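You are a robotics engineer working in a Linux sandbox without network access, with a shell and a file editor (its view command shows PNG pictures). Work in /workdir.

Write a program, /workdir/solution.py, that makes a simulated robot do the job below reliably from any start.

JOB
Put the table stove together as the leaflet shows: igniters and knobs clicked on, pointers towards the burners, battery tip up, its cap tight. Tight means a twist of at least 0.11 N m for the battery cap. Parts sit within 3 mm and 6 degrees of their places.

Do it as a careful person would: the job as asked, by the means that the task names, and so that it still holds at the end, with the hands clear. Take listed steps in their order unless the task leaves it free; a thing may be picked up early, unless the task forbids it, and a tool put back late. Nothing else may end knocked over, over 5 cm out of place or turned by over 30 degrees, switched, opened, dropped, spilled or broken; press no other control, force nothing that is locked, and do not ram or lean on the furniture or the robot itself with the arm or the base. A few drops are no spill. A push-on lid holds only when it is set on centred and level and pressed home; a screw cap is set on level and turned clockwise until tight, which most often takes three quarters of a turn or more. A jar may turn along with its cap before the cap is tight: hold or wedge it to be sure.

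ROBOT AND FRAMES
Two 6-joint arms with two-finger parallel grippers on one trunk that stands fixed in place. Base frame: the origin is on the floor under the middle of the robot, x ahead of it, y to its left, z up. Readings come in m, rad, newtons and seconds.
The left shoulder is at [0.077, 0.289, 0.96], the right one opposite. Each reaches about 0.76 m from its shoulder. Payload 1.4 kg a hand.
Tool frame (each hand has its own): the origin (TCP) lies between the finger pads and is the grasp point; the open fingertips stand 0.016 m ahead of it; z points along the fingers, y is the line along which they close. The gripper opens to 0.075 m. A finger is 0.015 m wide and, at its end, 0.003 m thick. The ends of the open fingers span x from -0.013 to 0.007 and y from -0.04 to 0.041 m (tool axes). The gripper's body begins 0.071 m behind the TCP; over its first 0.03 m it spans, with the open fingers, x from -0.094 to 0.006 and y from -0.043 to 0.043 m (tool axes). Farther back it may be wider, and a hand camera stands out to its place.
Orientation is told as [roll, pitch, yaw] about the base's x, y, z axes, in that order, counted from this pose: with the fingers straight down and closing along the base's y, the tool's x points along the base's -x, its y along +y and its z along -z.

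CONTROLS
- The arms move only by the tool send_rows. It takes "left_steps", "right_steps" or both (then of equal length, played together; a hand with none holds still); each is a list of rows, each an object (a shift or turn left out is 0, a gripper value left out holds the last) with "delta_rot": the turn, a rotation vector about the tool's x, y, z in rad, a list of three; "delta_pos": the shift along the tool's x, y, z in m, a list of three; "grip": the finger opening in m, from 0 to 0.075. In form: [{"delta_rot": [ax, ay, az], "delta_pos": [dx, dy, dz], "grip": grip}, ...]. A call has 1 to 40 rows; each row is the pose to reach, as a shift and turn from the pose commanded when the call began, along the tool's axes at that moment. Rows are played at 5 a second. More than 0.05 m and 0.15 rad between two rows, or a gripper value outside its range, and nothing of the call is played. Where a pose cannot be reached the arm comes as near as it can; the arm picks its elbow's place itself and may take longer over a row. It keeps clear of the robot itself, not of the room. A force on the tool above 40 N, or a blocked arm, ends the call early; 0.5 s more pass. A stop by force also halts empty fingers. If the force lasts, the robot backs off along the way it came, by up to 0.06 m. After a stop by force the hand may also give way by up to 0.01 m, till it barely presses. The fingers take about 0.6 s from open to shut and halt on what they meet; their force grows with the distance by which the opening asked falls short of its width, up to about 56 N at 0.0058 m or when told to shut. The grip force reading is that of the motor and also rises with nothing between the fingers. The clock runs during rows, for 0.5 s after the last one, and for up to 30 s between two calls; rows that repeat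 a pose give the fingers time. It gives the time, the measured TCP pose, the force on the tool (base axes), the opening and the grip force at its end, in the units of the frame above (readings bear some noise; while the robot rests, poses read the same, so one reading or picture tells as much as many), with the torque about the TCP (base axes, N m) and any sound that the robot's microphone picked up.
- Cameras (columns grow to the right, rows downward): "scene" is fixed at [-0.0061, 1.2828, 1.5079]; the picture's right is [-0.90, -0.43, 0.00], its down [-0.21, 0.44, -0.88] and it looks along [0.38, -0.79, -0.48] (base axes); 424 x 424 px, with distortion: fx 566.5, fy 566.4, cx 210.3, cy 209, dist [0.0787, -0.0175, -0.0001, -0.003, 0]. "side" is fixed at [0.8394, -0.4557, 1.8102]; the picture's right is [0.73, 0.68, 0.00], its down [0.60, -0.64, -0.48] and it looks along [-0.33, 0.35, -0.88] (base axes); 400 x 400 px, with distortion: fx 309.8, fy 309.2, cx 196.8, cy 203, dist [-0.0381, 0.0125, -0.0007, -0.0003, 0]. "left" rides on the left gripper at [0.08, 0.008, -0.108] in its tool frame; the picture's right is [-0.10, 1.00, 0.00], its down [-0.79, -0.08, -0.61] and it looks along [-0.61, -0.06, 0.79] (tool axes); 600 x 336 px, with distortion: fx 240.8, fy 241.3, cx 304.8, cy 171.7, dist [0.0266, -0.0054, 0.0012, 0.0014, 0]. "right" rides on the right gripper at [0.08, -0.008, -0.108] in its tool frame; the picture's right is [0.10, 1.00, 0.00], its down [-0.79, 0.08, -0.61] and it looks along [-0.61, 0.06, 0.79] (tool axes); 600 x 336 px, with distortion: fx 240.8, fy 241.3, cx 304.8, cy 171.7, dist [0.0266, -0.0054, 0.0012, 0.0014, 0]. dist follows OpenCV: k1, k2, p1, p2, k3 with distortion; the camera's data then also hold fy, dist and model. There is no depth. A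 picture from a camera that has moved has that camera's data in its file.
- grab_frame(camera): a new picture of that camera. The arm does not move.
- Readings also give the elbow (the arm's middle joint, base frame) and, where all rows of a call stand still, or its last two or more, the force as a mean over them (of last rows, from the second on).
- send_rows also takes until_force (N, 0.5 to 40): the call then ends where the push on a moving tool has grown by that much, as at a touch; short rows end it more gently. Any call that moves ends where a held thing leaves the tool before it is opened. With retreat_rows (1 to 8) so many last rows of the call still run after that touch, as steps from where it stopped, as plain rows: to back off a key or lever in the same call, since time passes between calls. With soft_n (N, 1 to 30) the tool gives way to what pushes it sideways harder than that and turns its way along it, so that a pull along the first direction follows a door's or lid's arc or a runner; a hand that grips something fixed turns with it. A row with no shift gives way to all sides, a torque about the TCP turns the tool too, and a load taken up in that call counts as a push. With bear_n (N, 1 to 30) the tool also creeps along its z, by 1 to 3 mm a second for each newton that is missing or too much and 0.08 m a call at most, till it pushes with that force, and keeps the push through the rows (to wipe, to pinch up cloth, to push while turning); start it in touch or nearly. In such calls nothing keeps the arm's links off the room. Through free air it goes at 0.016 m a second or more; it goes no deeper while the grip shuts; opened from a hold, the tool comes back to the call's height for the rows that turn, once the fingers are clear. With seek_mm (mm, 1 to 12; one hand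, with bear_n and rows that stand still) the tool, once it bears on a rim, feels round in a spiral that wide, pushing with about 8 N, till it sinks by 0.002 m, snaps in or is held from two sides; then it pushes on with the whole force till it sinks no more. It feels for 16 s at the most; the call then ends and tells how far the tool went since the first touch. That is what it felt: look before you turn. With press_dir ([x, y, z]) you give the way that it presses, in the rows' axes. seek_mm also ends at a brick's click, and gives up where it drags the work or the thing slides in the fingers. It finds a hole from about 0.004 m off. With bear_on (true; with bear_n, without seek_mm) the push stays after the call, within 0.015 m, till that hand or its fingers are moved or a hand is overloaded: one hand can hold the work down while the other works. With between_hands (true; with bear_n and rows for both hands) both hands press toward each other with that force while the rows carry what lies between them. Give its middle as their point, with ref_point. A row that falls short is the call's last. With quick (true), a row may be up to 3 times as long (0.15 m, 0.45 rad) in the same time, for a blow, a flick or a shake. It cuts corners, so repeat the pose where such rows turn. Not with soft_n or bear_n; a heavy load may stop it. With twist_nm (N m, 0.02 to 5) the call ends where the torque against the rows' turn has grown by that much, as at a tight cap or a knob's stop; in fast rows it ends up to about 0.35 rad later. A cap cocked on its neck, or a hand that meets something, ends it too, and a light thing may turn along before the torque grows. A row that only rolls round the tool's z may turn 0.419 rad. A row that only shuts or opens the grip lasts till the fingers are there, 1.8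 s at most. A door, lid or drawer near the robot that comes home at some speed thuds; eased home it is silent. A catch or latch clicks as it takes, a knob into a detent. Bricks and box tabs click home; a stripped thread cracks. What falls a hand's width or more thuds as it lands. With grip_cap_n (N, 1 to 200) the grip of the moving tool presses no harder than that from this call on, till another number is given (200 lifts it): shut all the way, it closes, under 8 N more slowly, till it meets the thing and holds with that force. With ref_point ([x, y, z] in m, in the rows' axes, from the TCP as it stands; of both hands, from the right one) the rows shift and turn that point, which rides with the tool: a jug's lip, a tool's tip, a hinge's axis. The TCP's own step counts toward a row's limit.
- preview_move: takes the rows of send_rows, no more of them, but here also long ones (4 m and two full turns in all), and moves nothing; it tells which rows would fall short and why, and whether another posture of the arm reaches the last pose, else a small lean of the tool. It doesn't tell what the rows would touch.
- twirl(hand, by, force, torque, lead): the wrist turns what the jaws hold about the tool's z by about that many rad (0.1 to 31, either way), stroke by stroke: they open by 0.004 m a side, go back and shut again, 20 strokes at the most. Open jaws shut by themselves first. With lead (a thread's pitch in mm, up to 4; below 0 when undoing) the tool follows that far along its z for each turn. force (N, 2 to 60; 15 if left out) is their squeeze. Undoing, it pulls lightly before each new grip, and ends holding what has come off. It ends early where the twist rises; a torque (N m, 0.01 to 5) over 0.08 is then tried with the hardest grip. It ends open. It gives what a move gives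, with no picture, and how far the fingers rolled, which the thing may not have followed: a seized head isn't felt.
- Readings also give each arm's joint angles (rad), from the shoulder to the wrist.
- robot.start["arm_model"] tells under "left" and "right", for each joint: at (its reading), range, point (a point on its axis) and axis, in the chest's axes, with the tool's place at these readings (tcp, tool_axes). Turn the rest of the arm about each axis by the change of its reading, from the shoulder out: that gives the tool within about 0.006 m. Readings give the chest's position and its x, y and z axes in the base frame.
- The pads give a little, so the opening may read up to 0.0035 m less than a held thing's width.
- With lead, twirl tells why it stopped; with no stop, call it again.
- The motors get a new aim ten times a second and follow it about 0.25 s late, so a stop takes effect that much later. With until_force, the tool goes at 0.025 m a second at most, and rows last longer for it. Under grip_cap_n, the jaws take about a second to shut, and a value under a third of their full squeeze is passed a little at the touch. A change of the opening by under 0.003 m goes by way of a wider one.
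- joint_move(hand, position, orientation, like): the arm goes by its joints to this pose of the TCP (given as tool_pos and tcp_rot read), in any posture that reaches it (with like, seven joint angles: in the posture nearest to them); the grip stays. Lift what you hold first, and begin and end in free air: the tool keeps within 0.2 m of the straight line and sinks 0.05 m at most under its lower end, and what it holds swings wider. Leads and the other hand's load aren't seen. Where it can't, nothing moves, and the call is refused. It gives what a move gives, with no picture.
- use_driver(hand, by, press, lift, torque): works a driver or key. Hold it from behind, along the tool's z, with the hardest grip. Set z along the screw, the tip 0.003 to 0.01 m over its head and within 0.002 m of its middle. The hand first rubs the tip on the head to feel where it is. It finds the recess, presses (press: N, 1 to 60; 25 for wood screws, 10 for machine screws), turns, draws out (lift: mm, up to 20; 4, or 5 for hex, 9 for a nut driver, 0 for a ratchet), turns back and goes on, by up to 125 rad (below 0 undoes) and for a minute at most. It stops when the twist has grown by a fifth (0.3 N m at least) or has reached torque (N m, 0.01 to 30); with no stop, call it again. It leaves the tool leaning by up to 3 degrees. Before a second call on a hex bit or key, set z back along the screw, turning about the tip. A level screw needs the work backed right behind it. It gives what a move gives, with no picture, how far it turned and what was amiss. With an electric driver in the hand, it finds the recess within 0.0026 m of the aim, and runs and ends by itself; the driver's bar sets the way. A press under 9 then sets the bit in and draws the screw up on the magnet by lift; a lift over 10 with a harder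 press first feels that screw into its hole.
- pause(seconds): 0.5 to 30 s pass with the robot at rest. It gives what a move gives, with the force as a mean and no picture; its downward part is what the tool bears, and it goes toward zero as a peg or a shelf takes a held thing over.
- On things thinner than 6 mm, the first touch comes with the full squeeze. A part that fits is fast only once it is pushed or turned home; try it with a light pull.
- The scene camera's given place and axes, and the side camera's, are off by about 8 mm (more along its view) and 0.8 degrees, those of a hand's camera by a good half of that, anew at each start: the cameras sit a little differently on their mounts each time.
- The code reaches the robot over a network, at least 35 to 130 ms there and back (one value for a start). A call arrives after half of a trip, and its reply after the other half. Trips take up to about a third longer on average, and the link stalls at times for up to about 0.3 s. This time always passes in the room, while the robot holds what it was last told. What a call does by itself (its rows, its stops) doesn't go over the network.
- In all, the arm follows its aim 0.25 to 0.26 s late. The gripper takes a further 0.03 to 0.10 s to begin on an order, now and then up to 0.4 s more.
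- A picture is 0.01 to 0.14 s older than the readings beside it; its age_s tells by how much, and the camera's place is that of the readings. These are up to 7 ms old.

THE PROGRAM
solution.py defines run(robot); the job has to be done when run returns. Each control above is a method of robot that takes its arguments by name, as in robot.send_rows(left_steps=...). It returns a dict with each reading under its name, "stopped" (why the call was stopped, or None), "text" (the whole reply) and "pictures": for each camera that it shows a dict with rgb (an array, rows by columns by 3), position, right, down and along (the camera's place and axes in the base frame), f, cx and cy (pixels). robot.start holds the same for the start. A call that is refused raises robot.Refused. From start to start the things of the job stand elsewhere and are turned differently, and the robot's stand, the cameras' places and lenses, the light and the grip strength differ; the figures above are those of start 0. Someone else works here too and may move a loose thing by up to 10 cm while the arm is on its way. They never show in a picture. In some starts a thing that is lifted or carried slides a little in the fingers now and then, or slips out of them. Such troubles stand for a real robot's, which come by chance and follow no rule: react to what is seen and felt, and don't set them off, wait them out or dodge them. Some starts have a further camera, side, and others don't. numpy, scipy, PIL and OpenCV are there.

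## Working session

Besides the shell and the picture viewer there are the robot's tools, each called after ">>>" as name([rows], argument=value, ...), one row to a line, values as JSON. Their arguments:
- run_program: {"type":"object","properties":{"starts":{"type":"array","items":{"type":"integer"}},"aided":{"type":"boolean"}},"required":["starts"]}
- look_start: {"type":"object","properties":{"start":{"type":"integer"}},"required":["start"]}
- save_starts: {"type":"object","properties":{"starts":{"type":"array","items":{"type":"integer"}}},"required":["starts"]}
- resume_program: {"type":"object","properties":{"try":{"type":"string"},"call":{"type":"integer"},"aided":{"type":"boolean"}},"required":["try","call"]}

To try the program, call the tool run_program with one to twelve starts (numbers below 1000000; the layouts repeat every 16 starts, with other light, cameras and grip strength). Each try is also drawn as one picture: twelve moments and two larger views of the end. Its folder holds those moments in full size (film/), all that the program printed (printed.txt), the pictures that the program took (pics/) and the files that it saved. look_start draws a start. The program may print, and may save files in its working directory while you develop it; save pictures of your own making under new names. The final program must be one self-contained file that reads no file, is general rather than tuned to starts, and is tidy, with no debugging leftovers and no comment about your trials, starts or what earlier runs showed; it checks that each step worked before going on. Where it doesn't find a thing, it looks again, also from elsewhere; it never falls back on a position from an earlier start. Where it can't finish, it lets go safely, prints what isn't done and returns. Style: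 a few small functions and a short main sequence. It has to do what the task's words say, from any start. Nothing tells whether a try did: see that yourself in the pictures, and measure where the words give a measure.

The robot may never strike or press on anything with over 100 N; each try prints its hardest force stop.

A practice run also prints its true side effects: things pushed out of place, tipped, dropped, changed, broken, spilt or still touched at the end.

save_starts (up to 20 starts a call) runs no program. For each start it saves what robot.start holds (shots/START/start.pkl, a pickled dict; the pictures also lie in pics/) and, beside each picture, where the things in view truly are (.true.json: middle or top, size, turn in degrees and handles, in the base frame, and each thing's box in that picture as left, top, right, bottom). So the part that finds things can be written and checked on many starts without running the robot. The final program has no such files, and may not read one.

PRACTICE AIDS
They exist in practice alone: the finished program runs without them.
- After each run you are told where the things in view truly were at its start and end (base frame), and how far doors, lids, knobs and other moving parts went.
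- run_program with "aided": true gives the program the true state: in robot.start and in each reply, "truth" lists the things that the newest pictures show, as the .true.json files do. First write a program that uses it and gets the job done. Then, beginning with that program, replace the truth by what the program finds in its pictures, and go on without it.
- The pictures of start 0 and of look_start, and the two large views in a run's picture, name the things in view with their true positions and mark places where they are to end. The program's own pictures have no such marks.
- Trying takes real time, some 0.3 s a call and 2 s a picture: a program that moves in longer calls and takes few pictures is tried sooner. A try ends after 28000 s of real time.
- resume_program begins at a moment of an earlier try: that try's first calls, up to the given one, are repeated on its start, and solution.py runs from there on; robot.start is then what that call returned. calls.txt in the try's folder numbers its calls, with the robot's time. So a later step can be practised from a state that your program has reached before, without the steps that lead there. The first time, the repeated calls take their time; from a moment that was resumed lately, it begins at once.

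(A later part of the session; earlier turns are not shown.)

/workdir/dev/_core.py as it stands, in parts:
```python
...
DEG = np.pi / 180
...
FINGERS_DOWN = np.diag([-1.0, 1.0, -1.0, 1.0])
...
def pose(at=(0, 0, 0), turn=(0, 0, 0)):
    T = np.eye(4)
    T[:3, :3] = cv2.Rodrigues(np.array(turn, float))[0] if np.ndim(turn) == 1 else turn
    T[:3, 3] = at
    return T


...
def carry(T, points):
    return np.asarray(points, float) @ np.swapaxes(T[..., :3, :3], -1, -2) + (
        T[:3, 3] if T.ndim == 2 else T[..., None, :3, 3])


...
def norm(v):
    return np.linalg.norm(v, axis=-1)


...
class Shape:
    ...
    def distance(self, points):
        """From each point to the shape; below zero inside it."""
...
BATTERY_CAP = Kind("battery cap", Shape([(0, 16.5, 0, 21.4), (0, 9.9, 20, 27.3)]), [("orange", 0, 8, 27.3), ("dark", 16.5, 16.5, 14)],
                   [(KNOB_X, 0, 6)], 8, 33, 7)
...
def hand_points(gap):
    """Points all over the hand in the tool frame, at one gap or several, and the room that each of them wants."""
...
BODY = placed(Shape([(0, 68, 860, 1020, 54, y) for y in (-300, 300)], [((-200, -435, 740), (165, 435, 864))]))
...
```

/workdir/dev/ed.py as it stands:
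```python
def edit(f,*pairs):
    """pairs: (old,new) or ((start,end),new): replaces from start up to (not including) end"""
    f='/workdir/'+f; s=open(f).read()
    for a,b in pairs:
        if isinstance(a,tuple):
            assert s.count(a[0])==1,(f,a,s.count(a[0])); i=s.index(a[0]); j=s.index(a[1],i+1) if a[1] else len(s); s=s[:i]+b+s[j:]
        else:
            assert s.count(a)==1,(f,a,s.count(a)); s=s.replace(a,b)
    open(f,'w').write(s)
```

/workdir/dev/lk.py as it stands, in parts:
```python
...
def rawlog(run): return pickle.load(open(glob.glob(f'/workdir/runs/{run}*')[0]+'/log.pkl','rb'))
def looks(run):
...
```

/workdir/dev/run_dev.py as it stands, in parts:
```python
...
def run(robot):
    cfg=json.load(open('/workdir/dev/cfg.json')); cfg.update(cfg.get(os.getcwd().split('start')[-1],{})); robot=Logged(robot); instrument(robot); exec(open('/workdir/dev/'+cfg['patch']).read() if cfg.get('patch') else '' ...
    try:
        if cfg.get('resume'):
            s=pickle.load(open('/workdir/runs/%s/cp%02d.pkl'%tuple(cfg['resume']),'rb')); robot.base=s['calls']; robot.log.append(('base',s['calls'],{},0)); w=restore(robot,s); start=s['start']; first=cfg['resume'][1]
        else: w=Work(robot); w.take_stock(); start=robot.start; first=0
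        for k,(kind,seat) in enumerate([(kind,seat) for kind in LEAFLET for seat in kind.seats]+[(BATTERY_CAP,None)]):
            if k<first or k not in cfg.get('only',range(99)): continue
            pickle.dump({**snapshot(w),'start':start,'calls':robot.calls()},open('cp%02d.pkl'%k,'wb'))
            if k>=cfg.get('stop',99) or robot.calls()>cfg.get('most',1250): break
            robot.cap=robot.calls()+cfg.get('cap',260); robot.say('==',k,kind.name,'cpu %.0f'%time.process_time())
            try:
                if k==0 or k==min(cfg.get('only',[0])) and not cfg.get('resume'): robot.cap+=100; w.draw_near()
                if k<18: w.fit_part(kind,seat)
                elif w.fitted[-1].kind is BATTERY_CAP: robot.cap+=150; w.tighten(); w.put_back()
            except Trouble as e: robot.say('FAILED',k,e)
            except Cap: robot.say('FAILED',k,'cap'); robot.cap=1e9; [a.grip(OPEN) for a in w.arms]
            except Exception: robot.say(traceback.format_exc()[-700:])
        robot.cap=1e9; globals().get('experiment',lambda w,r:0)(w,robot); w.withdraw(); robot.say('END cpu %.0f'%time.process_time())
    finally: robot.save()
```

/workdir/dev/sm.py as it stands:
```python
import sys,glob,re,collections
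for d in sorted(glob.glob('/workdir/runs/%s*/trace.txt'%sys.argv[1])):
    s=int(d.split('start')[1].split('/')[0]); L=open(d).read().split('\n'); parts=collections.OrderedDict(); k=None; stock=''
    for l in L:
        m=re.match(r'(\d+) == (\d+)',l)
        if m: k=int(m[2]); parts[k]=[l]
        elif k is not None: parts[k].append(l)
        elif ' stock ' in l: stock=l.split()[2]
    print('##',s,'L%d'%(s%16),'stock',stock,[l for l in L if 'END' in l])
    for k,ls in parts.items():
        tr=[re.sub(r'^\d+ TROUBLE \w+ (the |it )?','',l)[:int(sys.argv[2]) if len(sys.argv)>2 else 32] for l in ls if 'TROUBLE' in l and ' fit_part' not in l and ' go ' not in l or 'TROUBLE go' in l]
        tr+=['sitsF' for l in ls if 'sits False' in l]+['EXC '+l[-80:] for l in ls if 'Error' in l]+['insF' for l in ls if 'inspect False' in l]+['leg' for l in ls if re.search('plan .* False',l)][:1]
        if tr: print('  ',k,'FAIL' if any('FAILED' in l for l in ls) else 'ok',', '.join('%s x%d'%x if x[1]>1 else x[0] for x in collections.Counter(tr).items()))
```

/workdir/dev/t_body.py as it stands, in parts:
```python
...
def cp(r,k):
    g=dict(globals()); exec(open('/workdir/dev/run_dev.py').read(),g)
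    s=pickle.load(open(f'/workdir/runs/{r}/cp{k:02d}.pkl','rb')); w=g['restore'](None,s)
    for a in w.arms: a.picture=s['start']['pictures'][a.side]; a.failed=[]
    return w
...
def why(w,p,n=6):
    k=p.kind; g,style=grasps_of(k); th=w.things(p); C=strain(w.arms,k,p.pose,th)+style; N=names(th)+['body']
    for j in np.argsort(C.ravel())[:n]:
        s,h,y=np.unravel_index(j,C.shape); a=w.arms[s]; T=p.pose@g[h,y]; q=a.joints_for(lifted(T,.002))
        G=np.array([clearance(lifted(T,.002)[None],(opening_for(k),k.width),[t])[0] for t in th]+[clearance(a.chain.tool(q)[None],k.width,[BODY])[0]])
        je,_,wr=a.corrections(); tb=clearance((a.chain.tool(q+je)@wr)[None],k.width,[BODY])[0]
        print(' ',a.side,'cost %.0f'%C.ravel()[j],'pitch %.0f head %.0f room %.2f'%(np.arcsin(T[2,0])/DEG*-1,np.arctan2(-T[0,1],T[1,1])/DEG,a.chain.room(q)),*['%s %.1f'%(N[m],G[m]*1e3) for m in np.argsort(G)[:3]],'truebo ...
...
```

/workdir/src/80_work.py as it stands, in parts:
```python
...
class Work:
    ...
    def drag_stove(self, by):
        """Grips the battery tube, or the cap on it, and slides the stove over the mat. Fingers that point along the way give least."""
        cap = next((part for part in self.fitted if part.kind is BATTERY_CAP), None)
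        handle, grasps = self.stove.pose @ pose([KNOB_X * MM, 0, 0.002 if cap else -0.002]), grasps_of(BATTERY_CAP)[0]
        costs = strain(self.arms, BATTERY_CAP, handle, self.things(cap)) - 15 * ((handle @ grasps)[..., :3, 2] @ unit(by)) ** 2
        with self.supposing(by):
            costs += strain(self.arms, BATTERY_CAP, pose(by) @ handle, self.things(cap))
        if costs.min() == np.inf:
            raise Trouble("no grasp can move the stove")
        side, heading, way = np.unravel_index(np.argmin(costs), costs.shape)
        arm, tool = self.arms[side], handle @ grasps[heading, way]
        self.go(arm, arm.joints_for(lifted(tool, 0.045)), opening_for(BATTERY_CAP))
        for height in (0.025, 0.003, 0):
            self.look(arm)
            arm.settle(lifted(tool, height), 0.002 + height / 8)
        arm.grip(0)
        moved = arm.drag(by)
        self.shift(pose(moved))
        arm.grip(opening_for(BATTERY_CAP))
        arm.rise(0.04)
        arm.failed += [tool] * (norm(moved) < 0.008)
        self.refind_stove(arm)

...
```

>>> run_program(starts=[1124,1131,1130,1122,1125])

```text
start 1124: the program ran to its end; ended at 448 s after 197 calls; force stops 1, the hardest at 40 N; side effects: none; picture: runs/024_start1124/film.png
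truly, at the start (base frame, m): table stove body middle [0.524, -0.07, 0.788], turned -90.0 degrees; large spill ring middle [0.603, 0.22, 0.756], turned -90.0 degrees; large burner base middle [0.466, 0.384, 0.761], turned 95.0 degrees; large flame ring middle [0.473, 0.275, 0.756], turned -90.0 degrees; large burner cap middle [0.351, 0.364, 0.757], turned 59.0 degrees; large pan support middle [0.588, 0.375, 0.778], turned -90.0 degrees; knob collar middle [0.315, 0.114, 0.752], turned -79.0 degrees; small spill ring middle [0.701, -0.382, 0.754], turned -86.0 degrees; small burner base middle [0.368, -0.239, 0.761], turned 8.0 degrees; small flame ring middle [0.357, -0.156, 0.756], turned 125.0 degrees; small burner cap middle [0.436, -0.563, 0.757], turned -143.0 degrees; small pan support middle [0.564, -0.579, 0.778], turned 78.0 degrees; knob collar middle [0.408, -0.363, 0.754], turned 20.0 degrees; battery middle [0.703, -0.244, 0.765], turned 34.0 degrees; igniter middle [0.406, 0.178, 0.762], turned 162.0 degrees; control knob middle [0.328, 0.177, 0.761], turned 120.0 degrees
truly, at the end (base frame, m): table stove body middle [0.545, -0.056, 0.788], turned -96.0 degrees; large spill ring middle [0.603, 0.22, 0.756], turned -90.0 degrees; large burner base middle [0.466, 0.384, 0.761], turned 95.0 degrees; large flame ring middle [0.473, 0.275, 0.756], turned -90.0 degrees; large burner cap middle [0.351, 0.364, 0.757], turned 59.0 degrees; large pan support middle [0.575, 0.036, 0.833], turned 175.0 degrees; knob collar middle [0.315, 0.114, 0.752], turned -79.0 degrees; small spill ring middle [0.702, -0.382, 0.754], turned -86.0 degrees; small burner base middle [0.368, -0.239, 0.761], turned 8.0 degrees; small flame ring middle [0.357, -0.156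, 0.756], turned 125.0 degrees; small burner cap middle [0.436, -0.563, 0.757], turned -143.0 degrees; small pan support middle [0.555, -0.152, 0.833], turned 174.0 degrees; knob collar middle [0.408, -0.363, 0.754], turned 20.0 degrees; battery middle [0.704, -0.244, 0.765], turned 34.0 degrees; igniter middle [0.406, 0.178, 0.762], turned 162.0 degrees; control knob middle [0.328, 0.177, 0.761], turned 120.0 degrees

start 1131: the program ran to its end; ended at 3020 s after 1301 calls; force stops 0; side effects: none; picture: runs/024_start1131/film.png
truly, at the start (base frame, m): table stove body middle [0.624, -0.074, 0.788], turned 86.0 degrees; large spill ring middle [0.703, 0.22, 0.756], turned -90.0 degrees; large burner base middle [0.578, 0.18, 0.761], turned -90.0 degrees; large flame ring middle [0.556, 0.3, 0.756], turned 134.0 degrees; large burner cap middle [0.525, 0.437, 0.757], turned 65.0 degrees; large pan support middle [0.701, 0.396, 0.778], turned -81.0 degrees; knob collar middle [0.417, 0.251, 0.752], turned 20.0 degrees; small spill ring middle [0.682, -0.41, 0.756], turned -118.0 degrees; small burner base middle [0.557, -0.378, 0.761], turned -85.0 degrees; small flame ring middle [0.532, -0.597, 0.754], turned 168.0 degrees; small burner cap middle [0.411, -0.506, 0.752], turned 103.0 degrees; small pan support middle [0.71, -0.581, 0.778], turned 98.0 degrees; knob collar middle [0.408, -0.388, 0.75], turned -12.0 degrees; battery middle [0.407, -0.276, 0.765], turned 30.0 degrees; igniter middle [0.47, 0.325, 0.762], turned -162.0 degrees; control knob middle [0.505, 0.157, 0.761], turned 167.0 degrees
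truly, at the end (base frame, m): table stove body middle [0.542, -0.077, 0.788], turned 85.0 degrees; large spill ring middle [0.675, 0.246, 0.756], turned -123.0 degrees; large burner base middle [0.512, -0.17, 0.819], turned -109.0 degrees; large flame ring middle [0.512, -0.17, 0.832], turned 146.0 degrees; large burner cap middle [0.512, -0.17, 0.839], turned 31.0 degrees; large pan support middle [0.511, -0.171, 0.833], turned 176.0 degrees; knob collar middle [0.638, 0.01, 0.809], turned 45.0 degrees; small spill ring middle [0.682, -0.41, 0.756], turned -118.0 degrees; small burner base middle [0.53, 0.02, 0.819], turned -28.0 degrees; small flame ring middle [0.531, 0.02, 0.832], turned -124.0 degrees; small burner cap middle [0.531, 0.02, 0.839], turned 110.0 degrees; small pan support middle [0.535, 0.02, 0.833], turned 175.0 degrees; knob collar middle [0.62, -0.18, 0.809], turned -2.0 degrees; battery middle [0.407, -0.276, 0.765], turned 30.0 degrees; igniter middle [0.549, -0.173, 0.83], turned -149.0 degrees; control knob middle [0.638, 0.01, 0.825], turned 84.0 degrees

start 1130: the program ran to its end; ended at 1261 s after 502 calls; force stops 0; side effects: stove cell on the floor; picture: runs/024_start1130/film.png
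truly, at the start (base frame, m): table stove body middle [0.424, -0.12, 0.788], turned -90.0 degrees; large spill ring middle [0.503, 0.17, 0.756], turned -90.0 degrees; large burner base middle [0.378, 0.13, 0.761], turned -90.0 degrees; large flame ring middle [0.373, 0.225, 0.756], turned -90.0 degrees; large burner cap middle [0.242, 0.344, 0.757], turned -132.0 degrees; large pan support middle [0.467, 0.394, 0.778], turned -78.0 degrees; knob collar middle [0.231, 0.256, 0.754], turned -50.0 degrees; small spill ring middle [0.503, -0.41, 0.756], turned -90.0 degrees; small burner base middle [0.309, -0.508, 0.761], turned -96.0 degrees; small flame ring middle [0.363, -0.361, 0.756], turned 91.0 degrees; small burner cap middle [0.33, -0.653, 0.752], turned -16.0 degrees; small pan support middle [0.491, -0.615, 0.778], turned 68.0 degrees; knob collar middle [0.234, -0.482, 0.754], turned 28.0 degrees; battery middle [0.193, -0.131, 0.765], turned -71.0 degrees; igniter middle [0.321, 0.124, 0.762], turned 176.0 degrees; control knob middle [0.209, 0.19, 0.756], turned 83.0 degrees
truly, at the end (base frame, m): table stove body middle [0.452, -0.115, 0.788], turned -86.0 degrees; large spill ring middle [0.503, 0.17, 0.756], turned -90.0 degrees; large burner base middle [0.378, 0.13, 0.761], turned -90.0 degrees; large flame ring middle [0.373, 0.225, 0.756], turned -90.0 degrees; large burner cap middle [0.242, 0.344, 0.757], turned -132.0 degrees; large pan support middle [0.469, -0.019, 0.833], turned -176.0 degrees; knob collar middle [0.231, 0.256, 0.754], turned -50.0 degrees; small spill ring middle [0.503, -0.41, 0.756], turned -90.0 degrees; small burner base middle [0.309, -0.508, 0.761], turned -96.0 degrees; small flame ring middle [0.363, -0.361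, 0.756], turned 91.0 degrees; small burner cap middle [0.33, -0.653, 0.752], turned -16.0 degrees; small pan support middle [0.48, -0.208, 0.833], turned -177.0 degrees; knob collar middle [0.234, -0.482, 0.754], turned 28.0 degrees; igniter middle [0.431, -0.021, 0.83], turned 153.0 degrees; control knob middle [0.209, 0.19, 0.756], turned 83.0 degrees; igniter middle [0.21, 0.065, 0.746], turned -89.0 degrees

start 1122: the program ran to its end; ended at 497 s after 165 calls; force stops 0; side effects: none; picture: runs/024_start1122/film.png
truly, at the start (base frame, m): table stove body middle [0.474, -0.02, 0.788], turned -90.0 degrees; large spill ring middle [0.553, 0.27, 0.756], turned -90.0 degrees; large burner base middle [0.428, 0.23, 0.761], turned -90.0 degrees; large flame ring middle [0.402, 0.329, 0.756], turned -177.0 degrees; large burner cap middle [0.406, 0.435, 0.757], turned -5.0 degrees; large pan support middle [0.538, 0.425, 0.778], turned -90.0 degrees; knob collar middle [0.288, 0.326, 0.754], turned 33.0 degrees; small spill ring middle [0.537, -0.314, 0.756], turned 167.0 degrees; small burner base middle [0.259, -0.23, 0.751], turned 159.0 degrees; small flame ring middle [0.318, -0.441, 0.756], turned -79.0 degrees; small burner cap middle [0.388, -0.534, 0.757], turned 63.0 degrees; small pan support middle [0.538, -0.465, 0.778], turned -90.0 degrees; knob collar middle [0.342, -0.308, 0.754], turned 65.0 degrees; battery middle [0.306, 0.019, 0.775], turned -151.0 degrees; igniter middle [0.246, 0.056, 0.746], turned 91.0 degrees; control knob middle [0.29, 0.456, 0.761], turned 63.0 degrees
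truly, at the end (base frame, m): table stove body middle [0.474, -0.02, 0.788], turned -90.0 degrees; large spill ring middle [0.553, 0.27, 0.756], turned -90.0 degrees; large burner base middle [0.428, 0.23, 0.761], turned -90.0 degrees; large flame ring middle [0.402, 0.329, 0.756], turned -177.0 degrees; large burner cap middle [0.406, 0.435, 0.757], turned -5.0 degrees; large pan support middle [0.538, 0.425, 0.778], turned -90.0 degrees; knob collar middle [0.288, 0.326, 0.754], turned 33.0 degrees; small spill ring middle [0.537, -0.314, 0.756], turned 167.0 degrees; small burner base middle [0.259, -0.23, 0.751], turned 159.0 degrees; small flame ring middle [0.318, -0.441, 0.756], turned -79.0 degrees; small burner cap middle [0.388, -0.534, 0.757], turned 63.0 degrees; small pan support middle [0.538, -0.465, 0.778], turned -90.0 degrees; knob collar middle [0.342, -0.308, 0.754], turned 65.0 degrees; battery middle [0.306, 0.019, 0.775], turned -151.0 degrees; igniter middle [0.465, -0.115, 0.83], turned -51.0 degrees; control knob middle [0.29, 0.456, 0.761], turned 63.0 degrees

start 1125: the program ran to its end; ended at 906 s after 378 calls; force stops 0; side effects: none; picture: runs/024_start1125/film.png
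truly, at the start (base frame, m): table stove body middle [0.574, -0.02, 0.788], turned -90.0 degrees; large spill ring middle [0.645, 0.3, 0.756], turned 94.0 degrees; large burner base middle [0.358, 0.105, 0.755], turned -54.0 degrees; large flame ring middle [0.511, 0.293, 0.756], turned -23.0 degrees; large burner cap middle [0.417, 0.444, 0.757], turned -110.0 degrees; large pan support middle [0.632, 0.491, 0.778], turned 48.0 degrees; knob collar middle [0.388, 0.355, 0.754], turned 146.0 degrees; small spill ring middle [0.653, -0.31, 0.756], turned -90.0 degrees; small burner base middle [0.512, -0.379, 0.761], turned 102.0 degrees; small flame ring middle [0.375, -0.373, 0.756], turned -110.0 degrees; small burner cap middle [0.445, -0.502, 0.757], turned 19.0 degrees; small pan support middle [0.638, -0.465, 0.778], turned -90.0 degrees; knob collar middle [0.366, -0.192, 0.752], turned -48.0 degrees; battery middle [0.365, -0.085, 0.765], turned -58.0 degrees; igniter middle [0.358, 0.294, 0.746], turned -89.0 degrees; control knob middle [0.476, 0.219, 0.761], turned -16.0 degrees
truly, at the end (base frame, m): table stove body middle [0.49, -0.024, 0.788], turned -88.0 degrees; large spill ring middle [0.645, 0.3, 0.756], turned 94.0 degrees; large burner base middle [0.548, 0.382, 0.761], turned 6.0 degrees; large flame ring middle [0.511, 0.293, 0.756], turned -23.0 degrees; large burner cap middle [0.416, 0.444, 0.757], turned -110.0 degrees; large pan support middle [0.631, 0.491, 0.778], turned 48.0 degrees; knob collar middle [0.388, 0.355, 0.754], turned 146.0 degrees; small spill ring middle [0.515, -0.118, 0.811], turned -71.0 degrees; small burner base middle [0.512, -0.379, 0.761], turned 102.0 degrees; small flame ring middle [0.375, -0.373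, 0.756], turned -110.0 degrees; small burner cap middle [0.445, -0.502, 0.757], turned 19.0 degrees; small pan support middle [0.666, -0.477, 0.778], turned -90.0 degrees; knob collar middle [0.463, 0.361, 0.754], turned -103.0 degrees; battery middle [0.715, 0.086, 0.775], turned -103.0 degrees; igniter middle [0.471, 0.07, 0.83], turned 80.0 degrees; control knob middle [0.476, 0.219, 0.761], turned -16.0 degrees
```

```bash
cd /workdir; python dev/sm.py 024; for s in 1124 1131 1130 1122 1125; do echo "-- $s"; grep -E "drag|refind|way clear|Error|File|FAILED" runs/024_start$s/trace.txt | cut -c1-150 | head -14; done
```

```text
## 1122 L2 stock 18 ['165 END cpu 200']
   3 ok leg
## 1124 L4 stock 18 ['197 END cpu 90']
   16 ok EXC TypeError: can't multiply sequence by non-int of type 'numpy.bool', leg
   18 FAIL arm was stopped: stopped in row  x2
## 1125 L5 stock 18 ['378 END cpu 197']
   2 ok sitsF, insF, leg
   3 ok EXC TypeError: can't multiply sequence by non-int of type 'numpy.bool'
## 1130 L10 stock 17 ['502 END cpu 325']
   3 ok grasp missed it, EXC TypeError: can't multiply sequence by non-int of type 'numpy.bool', insF
   17 ok arm was stopped on its way x8
## 1131 L11 stock 18 ['1301 END cpu 299']
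   0 ok EXC TypeError: can't multiply sequence by non-int of type 'numpy.bool'
   1 FAIL has been moved x16, grasp missed it x3
   2 ok EXC TypeError: unsupported operand type(s) for -: 'NoneType' and 'float', insF, leg
   3 ok EXC TypeError: unsupported operand type(s) for -: 'NoneType' and 'float'
   4 ok EXC TypeError: unsupported operand type(s) for -: 'NoneType' and 'float'
   5 ok EXC TypeError: unsupported operand type(s) for -: 'NoneType' and 'float'
   6 ok EXC TypeError: unsupported operand type(s) for -: 'NoneType' and 'float'
   7 ok EXC TypeError: unsupported operand type(s) for -: 'NoneType' and 'float'
   8 ok EXC TypeError: unsupported operand type(s) for -: 'NoneType' and 'float'
   9 ok EXC TypeError: unsupported operand type(s) for -: 'NoneType' and 'float'
   10 ok EXC TypeError: unsupported operand type(s) for -: 'NoneType' and 'float'
   11 ok EXC TypeError: unsupported operand type(s) for -: 'NoneType' and 'float'
   12 ok EXC TypeError: unsupported operand type(s) for -: 'NoneType' and 'float'
   13 ok sitsF, EXC TypeError: unsupported operand type(s) for -: 'NoneType' and 'float'
   14 ok EXC TypeError: unsupported operand type(s) for -: 'NoneType' and 'float', leg
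   15 ok EXC TypeError: unsupported operand type(s) for -: 'NoneType' and 'float', leg
-- 1124
138  way clear 24.7 24.7 0.0
158  drag right 24.7 24.7 0.0 got 24.4 24.8 -0.0 gap 22.5 pitch 54
  File "solution.py", line 1780, in make_room
  File "solution.py", line 1893, in h
  File "solution.py", line 1741, in move_stove
    self.drag_stove(by)
  File "solution.py", line 1893, in h
  File "solution.py", line 1720, in drag_stove
TypeError: can't multiply sequence by non-int of type 'numpy.bool'
196 FAILED 18 the arm was stopped: stopped in row 5 (left hand): the force on the tool passed its limit at 40 N (the readings are from after the stop)
-- 1131
100  way clear -88.3 -0.0 0.0
126  drag right -88.3 -0.0 0.0 got -84.8 -3.9 0.0 gap 22.9 pitch 55
  File "solution.py", line 1756, in draw_near
  File "solution.py", line 1893, in h
  File "solution.py", line 1741, in move_stove
    self.drag_stove(by)
  File "solution.py", line 1893, in h
  File "solution.py", line 1720, in drag_stove
TypeError: can't multiply sequence by non-int of type 'numpy.bool'
341 FAILED 1 it has been moved
  File "solution.py", line 1941, in run
  File "solution.py", line 1893, in h
  File "solution.py", line 1804, in fit_part
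  File "solution.py", line 1760, in bring_near
-- 1130
185  way clear 35.0 0.0 0.0
202  drag left 35.0 0.0 0.0 got 30.0 0.8 -0.0 gap 22.8 pitch 56
  File "solution.py", line 1780, in make_room
  File "solution.py", line 1893, in h
  File "solution.py", line 1741, in move_stove
    self.drag_stove(by)
  File "solution.py", line 1893, in h
  File "solution.py", line 1720, in drag_stove
TypeError: can't multiply sequence by non-int of type 'numpy.bool'
-- 1122
-- 1125
350  way clear -83.6 -0.0 0.0
375  drag right -83.6 -0.0 0.0 got -85.0 -4.7 0.0 gap 22.9 pitch 59
  File "solution.py", line 1496, in search
  File "solution.py", line 1893, in h
  File "solution.py", line 1741, in move_stove
    self.drag_stove(by)
  File "solution.py", line 1893, in h
  File "solution.py", line 1720, in drag_stove
TypeError: can't multiply sequence by non-int of type 'numpy.bool'
```

```bash
cd /workdir; python - <<'E'
import sys; sys.path.insert(0,'/workdir/dev')
from ed import edit
edit('src/80_work.py',("        arm.failed += [tool] * (norm(moved) < 0.008)\n","        if norm(moved) < 0.008:\n            arm.failed.append(tool)\n"))
E
grep -n "thud\|clatter" runs/024_start1130/trace.txt | head; grep -v "  stove\|  appr\|  recheck\|File\|^    \|\^\^" runs/024_start1130/trace.txt | sed 's/  */ /g' | cut -c1-170 | sed -n 1,200p | awk '!/ push /' | head -120
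```

```text
62:116   send  t280 F 0.7 -1.1 -2.6 Mz -0.07  thud []
72 stock 17 lsupp:0.82 ssupp:0.82 lcap:0.82 lring:0.82 kcoll:0.80 kcoll:0.80 kknob:0.73 lring:0.66 sring:0.66 iigni:0.66 sring:0.65 lbase:0.64 bcap:0.62 sbase:0.58 kknob:
72 == 2 igniter cpu 42
72 plan right 1.6 True
76 inspect True 0.68 moved 0.3 -0.8 1.1 at 308.9 116.6 750.3 tilt 0
76 plan right 1.6 True
83 picked right z 750.5 pitch -10 gap 10.9
85 load 0.94 sur 0.2 step 0.2 -0.0 0.1 at 0.0 -0.0 28.6 tilt 0.4 gap 10.9
87 load 0.94 sur 0.2 step 0.2 -0.0 0.1 at -0.4 -0.7 21.9 tilt 0.3 gap 10.9
90 load 0.93 sur 0.3 step 0.2 -0.0 0.2 at 0.6 0.6 13.8 tilt 0.2 gap 10.9
93 send {'bear_n': 3} t229 F 1.1 2.1 6.8 Mz -0.10 snap []
94 load 0.68 sur 0.4 step 0.4 -0.1 0.3 at 0.2 -0.6 0.5 tilt 0.2 gap 10.9
97 sits True
97 == 3 igniter cpu 50
97 plan right 3.6 True
106 inspect True 0.29 moved 4.1 6.2 5.2 at 200.4 -146.8 753.8 tilt 0
106 plan right 3.8 True
115 TROUBLE pick the grasp missed it
115 plan right 5.3 True
116 send t280 F 0.7 -1.1 -2.6 Mz -0.07 thud []
124 inspect False 0.29 moved 0.0 0.0 0.0 at 200.4 -146.8 753.8 tilt 0
174 search 1 ['0.32 203.2 51.7 747.2']
174 plan left inf True
185 inspect True 0.52 moved -1.3 -0.1 -0.7 at 214.4 52.3 745.9 tilt 87
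185 way clear 35.0 0.0 0.0
202 drag left 35.0 0.0 0.0 got 30.0 0.8 -0.0 gap 22.8 pitch 56
204 le "solution.py", line 1790, in fit_part
TypeError: can't multiply sequence by non-int of type 'numpy.bool'

204 == 10 large pan support cpu 187
204 plan left 0.3 True
208 inspect True 0.75 moved 1.7 -0.3 1.6 at 438.5 396.2 751.0 tilt 0
208 plan left 0.3 True
218 picked left z 751.5 pitch -15 gap 5.8
220 load 0.86 sur 0.4 step -0.0 -0.1 0.4 at 1.7 -5.2 30.9 tilt 2.0 gap 5.8 yaw -2.7
222 load 0.87 sur 0.4 step -0.0 -0.1 0.4 at -1.4 4.4 25.0 tilt 1.2 gap 5.8 yaw 0.3
227 load 0.87 sur 0.4 step -0.0 -0.1 0.4 at 0.2 -0.5 19.8 tilt 0.3 gap 5.8 yaw 0.0
230 send {'bear_n': 3} t572 F 0.3 -1.9 4.5 Mz 0.07 []
231 load 0.87 sur 0.4 step 0.0 -0.1 0.3 at 1.0 0.1 1.1 tilt 0.2 gap 5.8 yaw 0.2
234 sits True 0.90 1.0 -0.5 0.8 tilt 0.2 yaw 0.2
234 == 11 small pan support cpu 192
234 plan right 0.3 True
239 inspect True 0.73 moved 0.6 -5.2 -1.0 at 528.0 -615.5 750.5 tilt 0
239 plan right 0.3 True
256 picked right z 750.0 pitch -15 gap 5.8
258 load 0.87 sur 0.7 step -0.5 -0.5 0.1 at -5.0 -11.5 42.5 tilt 0.3 gap 5.8 yaw -5.2
260 load 0.85 sur 0.7 step -0.4 -0.6 0.0 at -0.4 -1.1 33.8 tilt 0.7 gap 5.8 yaw -0.1
262 load 0.86 sur 0.7 step -0.5 -0.6 0.1 at 0.9 -0.7 19.3 tilt 0.3 gap 5.8 yaw 0.2
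265 send {'bear_n': 3} t649 F 1.1 1.5 6.3 Mz -0.04 []
266 load 0.85 sur 0.7 step -0.5 -0.5 0.0 at 0.9 0.2 0.4 tilt 0.2 gap 5.8 yaw -0.3
269 sits True 0.90 0.8 0.2 0.4 tilt 0.2 yaw -0.3
269 == 17 battery cap cpu 197
269 plan right 7.2 True
273 inspect True 0.69 moved -11.1 5.9 0.6 at 225.1 -367.6 747.0 tilt 25
273 plan right 24.9 True
275 send t681 F 0.1 -2.2 2.0 Mz 0.07 row 4 (row 4: the arm would meet the robot's body; short by 0.003 m and 0.157 rad) []
275 TROUBLE go the arm was stopped on its way
275 TROUBLE pick the arm was stopped on its way
275 plan right 29.9 True
279 inspect True 0.70 moved -0.1 0.0 -0.6 at 225.0 -367.6 746.4 tilt 25
279 plan right 34.4 True
281 send t714 F 0.4 -3.1 2.2 Mz 0.08 row 4 (row 4: the arm would meet the robot's body; short by 0.002 m and 0.157 rad) []
281 TROUBLE go the arm was stopped on its way
281 TROUBLE pick the arm was stopped on its way
281 plan right 39.4 True
285 inspect True 0.69 moved -0.1 -0.0 -0.3 at 224.9 -367.7 746.1 tilt 24
285 plan right 40.7 True
287 send t746 F 0.3 -1.5 3.3 Mz 0.08 row 4 (row 4: the arm would meet the robot's body; short by 0.002 m and 0.14 rad) []
287 TROUBLE go the arm was stopped on its way
287 TROUBLE pick the arm was stopped on its way
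287 plan right 45.7 True
291 inspect True 0.70 moved -0.0 -0.1 -0.1 at 224.9 -367.8 746.0 tilt 25
291 plan right 48.6 True
293 send t781 F 0.0 -2.2 2.7 Mz 0.09 row 4 (row 4: the arm would meet the robot's body; short by 0.002 m and 0.157 rad) []
293 TROUBLE go the arm was stopped on its way
293 TROUBLE pick the arm was stopped on its way
343 search 1 []
393 search 2 ['0.59 217.6 -364.9 757.5']
393 plan right 31.9 True
397 inspect True 0.72 moved 1.3 -0.9 1.4 at 224.6 -365.9 746.5 tilt 25
397 plan right 34.0 True
406 picked right z 746.4 pitch 30 gap 31.3
408 load 0.94 sur 0.5 step -0.2 0.2 -0.1 at -5.8 3.5 32.6 tilt 1.8 gap 31.3
410 load 0.94 sur 0.5 step -0.2 0.2 -0.1 at -2.5 2.1 24.6 tilt 0.4 gap 31.3
415 load 0.94 sur 0.5 step -0.2 0.2 -0.1 at -0.6 -0.9 12.6 tilt 0.2 gap 31.3
418 send {'bear_n': 3} t1054 F -1.7 3.3 5.4 Mz -0.06 []
419 load 0.94 sur 0.5 step -0.2 0.2 -0.1 at 0.1 -0.2 6.3 tilt 0.1 gap 31.3
421 send {'bear_n': 8, 'seek_mm': 5} t1058 F -1.4 0.6 1.1 Mz 0.08 stopped in row 7 (right hand): it sank and bears again, or is held from two sides; the commanded pos wen
422 load 0.97 sur 0.4 step -0.3 0.3 -0.1 at -0.9 0.5 0.5 tilt 0.6 gap 31.3
425 sits True 0.99 -0.8 0.4 0.0 tilt 0.1 yaw -0.0
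425 == 18 battery cap cpu 321
427 thread 5.5 right
432 send {'bear_n': 4, 'twist_nm': 0.25} t1084 F 2.9 1.0 6.5 Mz 0.08 []
435 thread 5.3 right
439 send {'bear_n': 4, 'twist_nm': 0.25} t1104 F 3.2 0.3 6.6 Mz 0.11 []
442 thread 4.5 right
446 send {'bear_n': 4, 'twist_nm': 0.25} t1121 F 3.6 1.1 5.9 Mz 0.09 []
449 thread 3.9 right
453 send {'bear_n': 4, 'twist_nm': 0.25} t1140 F 4.0 1.3 7.8 Mz 0.10 []
456 thread 3.2 right
460 send {'bear_n': 4, 'twist_nm': 0.25} t1160 F 5.6 1.0 6.2 Mz 0.09 []
463 thread 2.7 right
467 send {'bear_n': 4, 'twist_nm': 0.25} t1178 F 3.2 0.9 6.6 Mz 0.08 []
470 thread 1.8 right
474 send {'bear_n': 4, 'twist_nm': 0.25} t1198 F 4.0 0.7 7.1 Mz 0.11 []
477 thread 1.1 right
483 send {'bear_n': 4, 'twist_nm': 0.25} t1224 F 3.1 0.1 2.2 Mz 0.28 []
486 thread 0.4 right
490 send {'bear_n': 4, 'twist_nm': 0.25} t1237 F 1.8 0.4 2.3 Mz 0.01 stopped in row 4 (right hand): the torque grew by the amount asked; the commanded pose is now the me 
493 thread 0.3 right
499 send {'bear_n': 4, 'twist_nm': 0.25} t1251 F -0.7 0.6 0.2 Mz -0.02 stopped in row 3 (right hand): the torque grew by the amount asked; the commanded pose is now the m
502 END cpu 325
```

```bash
cd /workdir; H=70 S=320 python dev/lk.py 024_start1130:98-114; cd dev; cat > t_gap.py <<'E'
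from lk import *
import glob
out={}
for r in sorted(glob.glob('/workdir/runs/019*')+glob.glob('/workdir/runs/023*')+glob.glob('/workdir/runs/024*')):
    try: log=[x for x in rawlog(r.split('/')[-1])[1:] if x[0]=='send_rows']
    except Exception as e: continue
    for a,b in zip(log,log[1:]):
        for side in('left','right'):
            rows=a[1].get(side+'_steps')
            if rows and len(rows)==1 and rows[0].get('grip')==0:
                g0,g1=a[2][side+'_finger_gap'],b[2][side+'_finger_gap']
                out.setdefault(round(g1*1e3),[]).append((g0-g1)*1e3)
for k in sorted(out): print(k,len(out[k]),np.round([min(out[k]),max(out[k])],1))
E
python t_gap.py
```

```text
0 5 [0.  1.3]
1 2 [0.  0.1]
2 9 [0.  0.2]
3 12 [0.  0.1]
4 3 [0. 0.]
5 1 [0. 0.]
6 31 [0. 0.]
8 1 [0. 0.]
10 4 [0. 0.]
11 28 [0.  0.1]
12 5 [0. 0.]
13 8 [0. 0.]
22 9 [0. 0.]
23 7 [0. 0.]
31 17 [0.  0.1]
32 143 [-0.4  0.4]
33 18 [-0.2  0. ]
40 1 [0.1 0.1]
41 3 [0. 0.]
42 31 [0. 0.]
43 23 [0. 0.]
44 8 [0. 0.]
45 5 [0. 0.]
56 13 [0. 0.]
57 16 [0. 0.]
58 5 [0. 0.]
59 8 [0. 0.]
```

View /workdir/v/a.png

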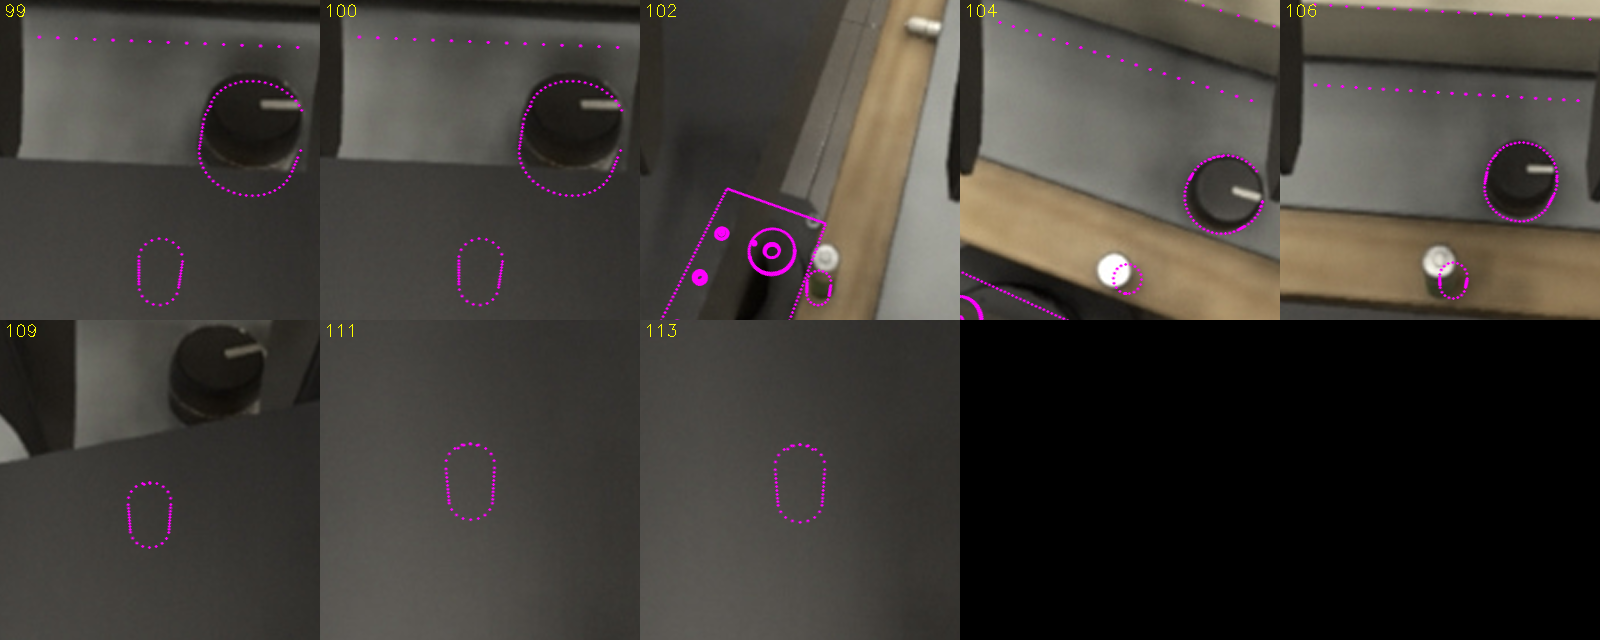

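```bash
cd /workdir/dev; cat > t_b6.py <<'E'
from t_body import *
import glob,re
def pose_of(r,side): return pose(r[side+'_tool_pos'],Rotation.from_euler('xyz',r[side+'_tcp_rot']).as_matrix())@FINGERS_DOWN
for run in sorted(glob.glob('/workdir/runs/019*')+glob.glob('/workdir/runs/02[234]*')):
    try: log=rawlog(run.split('/')[-1])
    except Exception: continue
    k=0
    for n,kw,r,t in log[1:]:
        if n in('note','base'): continue
        k+=1
        if n=='send_rows' and any("robot's body" in str(v) for v in r.values()):
            side='left' if 'left_steps' in kw else 'right'; T=pose_of(r,side); gap=r[side+'_finger_gap']; P,room=hand_points(gap); d=BODY.shape.distance(carry(T,P)); i=np.argmin(d-room)
            m=[v for v in r.values() if "robot's body" in str(v)][0]
            print(run[-13:],k,side[0],'of',len(kw[side+'_steps']),(T[:3,3]*1e3).round(),'pitch %.0f head %.0f'%(-np.arcsin(T[2,0])/DEG,np.arctan2(-T[0,1],T[1,1])/DEG),'gap %.0f d %.1f'%(gap*1e3,d[i]*1e3),(P[i]*1e3).round(),(carry(T,P[i])*1e3).round(),re.findall(r'row \d+|short by [^)]*',str(m))[1:3])
E
python t_b6.py | cut -c1-200 | head -30; cat > /tmp/x.py <<'E'
from t_body import *
w=cp('024_start1130',17); p=[p for p in w.loose if p.kind is BATTERY_CAP][0]; A=looks('024_start1130'); p.pose=[T for n,T in A[279].things if n=='battery cap'][0]; why(w,p,8)
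E
cp /tmp/x.py t_x.py; python t_x.py
```

```text
019_start1082 198 l of 8 [211.  65. 774.] pitch -12 head 4 gap 31 d 20.0 [ 85. -19. -95.] [150.  38. 884.] ['row 5', 'short by 0.005 m and 0.017 rad']
019_start1082 210 l of 8 [211.  64. 775.] pitch -13 head 3 gap 31 d 22.7 [ 85. -19. -95.] [152.  37. 887.] ['row 1', 'short by 0.005 m and 0.035 rad']
019_start1082 559 l of 12 [ 234. -164.  784.] pitch 8 head -100 gap 54 d 10.9 [-94. -45. -70.] [ 175. -238.  867.] ['row 3', 'short by 0.021 m and 0.052 rad']
022_start1098 210 l of 8 [214.  65. 762.] pitch -21 head 3 gap 32 d 18.1 [ 85. -19. -95.] [170.  39. 881.] ['row 5', 'short by 0.004 m and 0.017 rad']
022_start1098 230 l of 8 [215.  64. 763.] pitch -21 head 3 gap 32 d 19.0 [ 85. -19. -95.] [171.  39. 882.] ['row 6', 'short by 0.005 m and 0.017 rad']
022_start1098 250 l of 8 [214.  64. 762.] pitch -20 head 3 gap 32 d 16.2 [ 85. -19. -95.] [168.  38. 880.] ['row 5', 'short by 0.004 m and 0.017 rad']
022_start1098 274 r of 9 [206.  82. 763.] pitch -14 head 4 gap 32 d 10.1 [ 85. -19. -95.] [148.  51. 874.] ['row 7', 'short by 0.003 m and 0.0 rad']
023_start1114 171 l of 14 [221. 311. 810.] pitch 23 head -87 gap 46 d 10.2 [  3. -50. -49.] [175. 330. 858.] ['row 11', 'short by 0.014 m and 0.0 rad']
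023_start1114 183 l of 15 [218. 310. 798.] pitch 29 head -88 gap 47 d 6.9 [  3. -50. -49.] [172. 334. 846.] ['row 12', 'short by 0.005 m and 0.0 rad']
023_start1114 224 l of 13 [222. 306. 807.] pitch -11 head -86 gap 47 d 9.9 [  3. -50. -49.] [175. 297. 857.] ['row 10', 'short by 0.008 m and 0.0 rad']
023_start1114 236 l of 14 [226. 315. 795.] pitch 29 head -88 gap 47 d 13.8 [  3. -50. -49.] [179. 340. 841.] ['row 14', 'short by 0.003 m and 0.0 rad']
023_start1114 272 l of 13 [220. 304. 806.] pitch -22 head -86 gap 47 d 7.8 [  3. -50. -49.] [173. 285. 855.] ['row 10', 'short by 0.008 m and 0.0 rad']
023_start1114 603 l of 14 [ 238. -164.  813.] pitch 9 head -101 gap 68 d 14.3 [  3. -61. -49.] [ 179. -143.  859.] ['row 4', 'short by 0.004 m and 0.017 rad']
023_start1114 608 l of 11 [ 239. -164.  791.] pitch 10 head -101 gap 54 d 18.7 [-94. -45. -70.] [ 180. -236.  876.] ['row 1', 'short by 0.006 m and 0.035 rad']
023_start1114 924 r of 8 [ 212. -352.  802.] pitch -12 head 44 gap 68 d 2.7 [  3.  60. -49.] [ 168. -295.  830.] ['row 3', 'short by 0.003 m and 0.017 rad']
023_start1114 927 r of 11 [ 212. -352.  801.] pitch -12 head 44 gap 53 d 7.9 [  3.  53. -49.] [ 173. -299.  832.] ['row 1', 'short by 0.01 m and 0.017 rad']
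023_start1114 929 r of 10 [ 206. -353.  793.] pitch -13 head 44 gap 53 d 2.1 [  3.  53. -49.] [ 167. -301.  824.] ['row 1', 'short by 0.013 m and 0.017 rad']
023_start1114 931 r of 10 [ 206. -353.  789.] pitch -13 head 44 gap 53 d 2.9 [  3.  53. -49.] [ 168. -300.  820.] ['row 1', 'short by 0.015 m and 0.017 rad']
023_start1114 933 r of 9 [ 207. -352.  786.] pitch -13 head 44 gap 53 d 3.1 [  3.  53. -49.] [ 168. -300.  816.] ['row 1', 'short by 0.017 m and 0.035 rad']
023_start1114 936 r of 10 [ 207. -353.  786.] pitch -13 head 44 gap 53 d 3.6 [  3.  53. -49.] [ 169. -300.  817.] ['row 1', 'short by 0.026 m and 0.07 rad']
023_start1114 938 r of 10 [ 207. -353.  786.] pitch -13 head 44 gap 53 d 3.3 [  3.  53. -49.] [ 168. -301.  816.] ['row 1', 'short by 0.029 m and 0.087 rad']
023_start1114 940 r of 10 [ 206. -353.  785.] pitch -13 head 44 gap 53 d 2.8 [  3.  53. -49.] [ 168. -301.  816.] ['row 1', 'short by 0.023 m and 0.052 rad']
023_start1114 943 r of 10 [ 206. -353.  785.] pitch -13 head 44 gap 53 d 2.3 [  3.  53. -49.] [ 167. -301.  816.] ['row 1', 'short by 0.031 m and 0.07 rad']
023_start1114 945 r of 10 [ 206. -353.  785.] pitch -13 head 44 gap 53 d 2.2 [  3.  53. -49.] [ 167. -300.  816.] ['row 1', 'short by 0.03 m and 0.087 rad']
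023_start1114 947 r of 10 [ 205. -353.  785.] pitch -13 head 44 gap 53 d 2.1 [  3.  53. -49.] [ 167. -300.  816.] ['row 1', 'short by 0.032 m and 0.07 rad']
023_start1114 955 r of 8 [ 213. -352.  801.] pitch -12 head 44 gap 68 d 3.3 [  3.  60. -49.] [ 168. -296.  830.] ['row 4', 'short by 0.004 m and 0.017 rad']
023_start1114 958 r of 10 [ 213. -352.  798.] pitch -12 head 45 gap 53 d 8.6 [  3.  53. -49.] [ 174. -301.  829.] ['row 1', 'short by 0.009 m and 0.017 rad']
023_start1114 960 r of 10 [ 206. -352.  791.] pitch -12 head 45 gap 53 d 1.8 [  3.  53. -49.] [ 167. -301.  823.] ['row 1', 'short by 0.012 m and 0.017 rad']
023_start1114 962 r of 10 [ 208. -352.  791.] pitch -12 head 45 gap 53 d 3.5 [  3.  53. -49.] [ 169. -301.  822.] ['row 1', 'short by 0.017 m and 0.035 rad']
024_start1130 274 r of 7 [ 211. -350.  805.] pitch -7 head 39 gap 68 d 5.5 [  3.  61. -49.] [ 171. -293.  839.] ['row 4', 'short by 0.003 m and 0.157 rad']
  right cost 27 pitch -11 head 42 room 0.31 body 0.4 table 7.2 mat 13.7 truebody -11.6
  right cost 30 pitch -8 head 27 room 0.37 body 0.1 table 9.9 mat 14.0 truebody -9.2
  right cost 35 pitch -6 head 13 room 0.43 body -0.3 table 13.0 mat 15.9 truebody -12.2
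  right cost 35 pitch -5 head -0 room 0.47 body -0.3 mat 15.2 table 16.2 truebody -12.5
  right cost inf pitch 63 head -14 room -1.10 body -64.3 table 11.4 mat 15.0 truebody -66.2
  right cost inf pitch 66 head -14 room -0.21 body -63.8 table 11.4 mat 15.0 truebody -66.9
  right cost inf pitch 68 head -14 room -0.18 body -59.8 table 11.4 mat 14.9 truebody -66.8
  right cost inf pitch 70 head -14 room -0.48 body -65.3 table 11.5 mat 14.9 truebody -62.3
```

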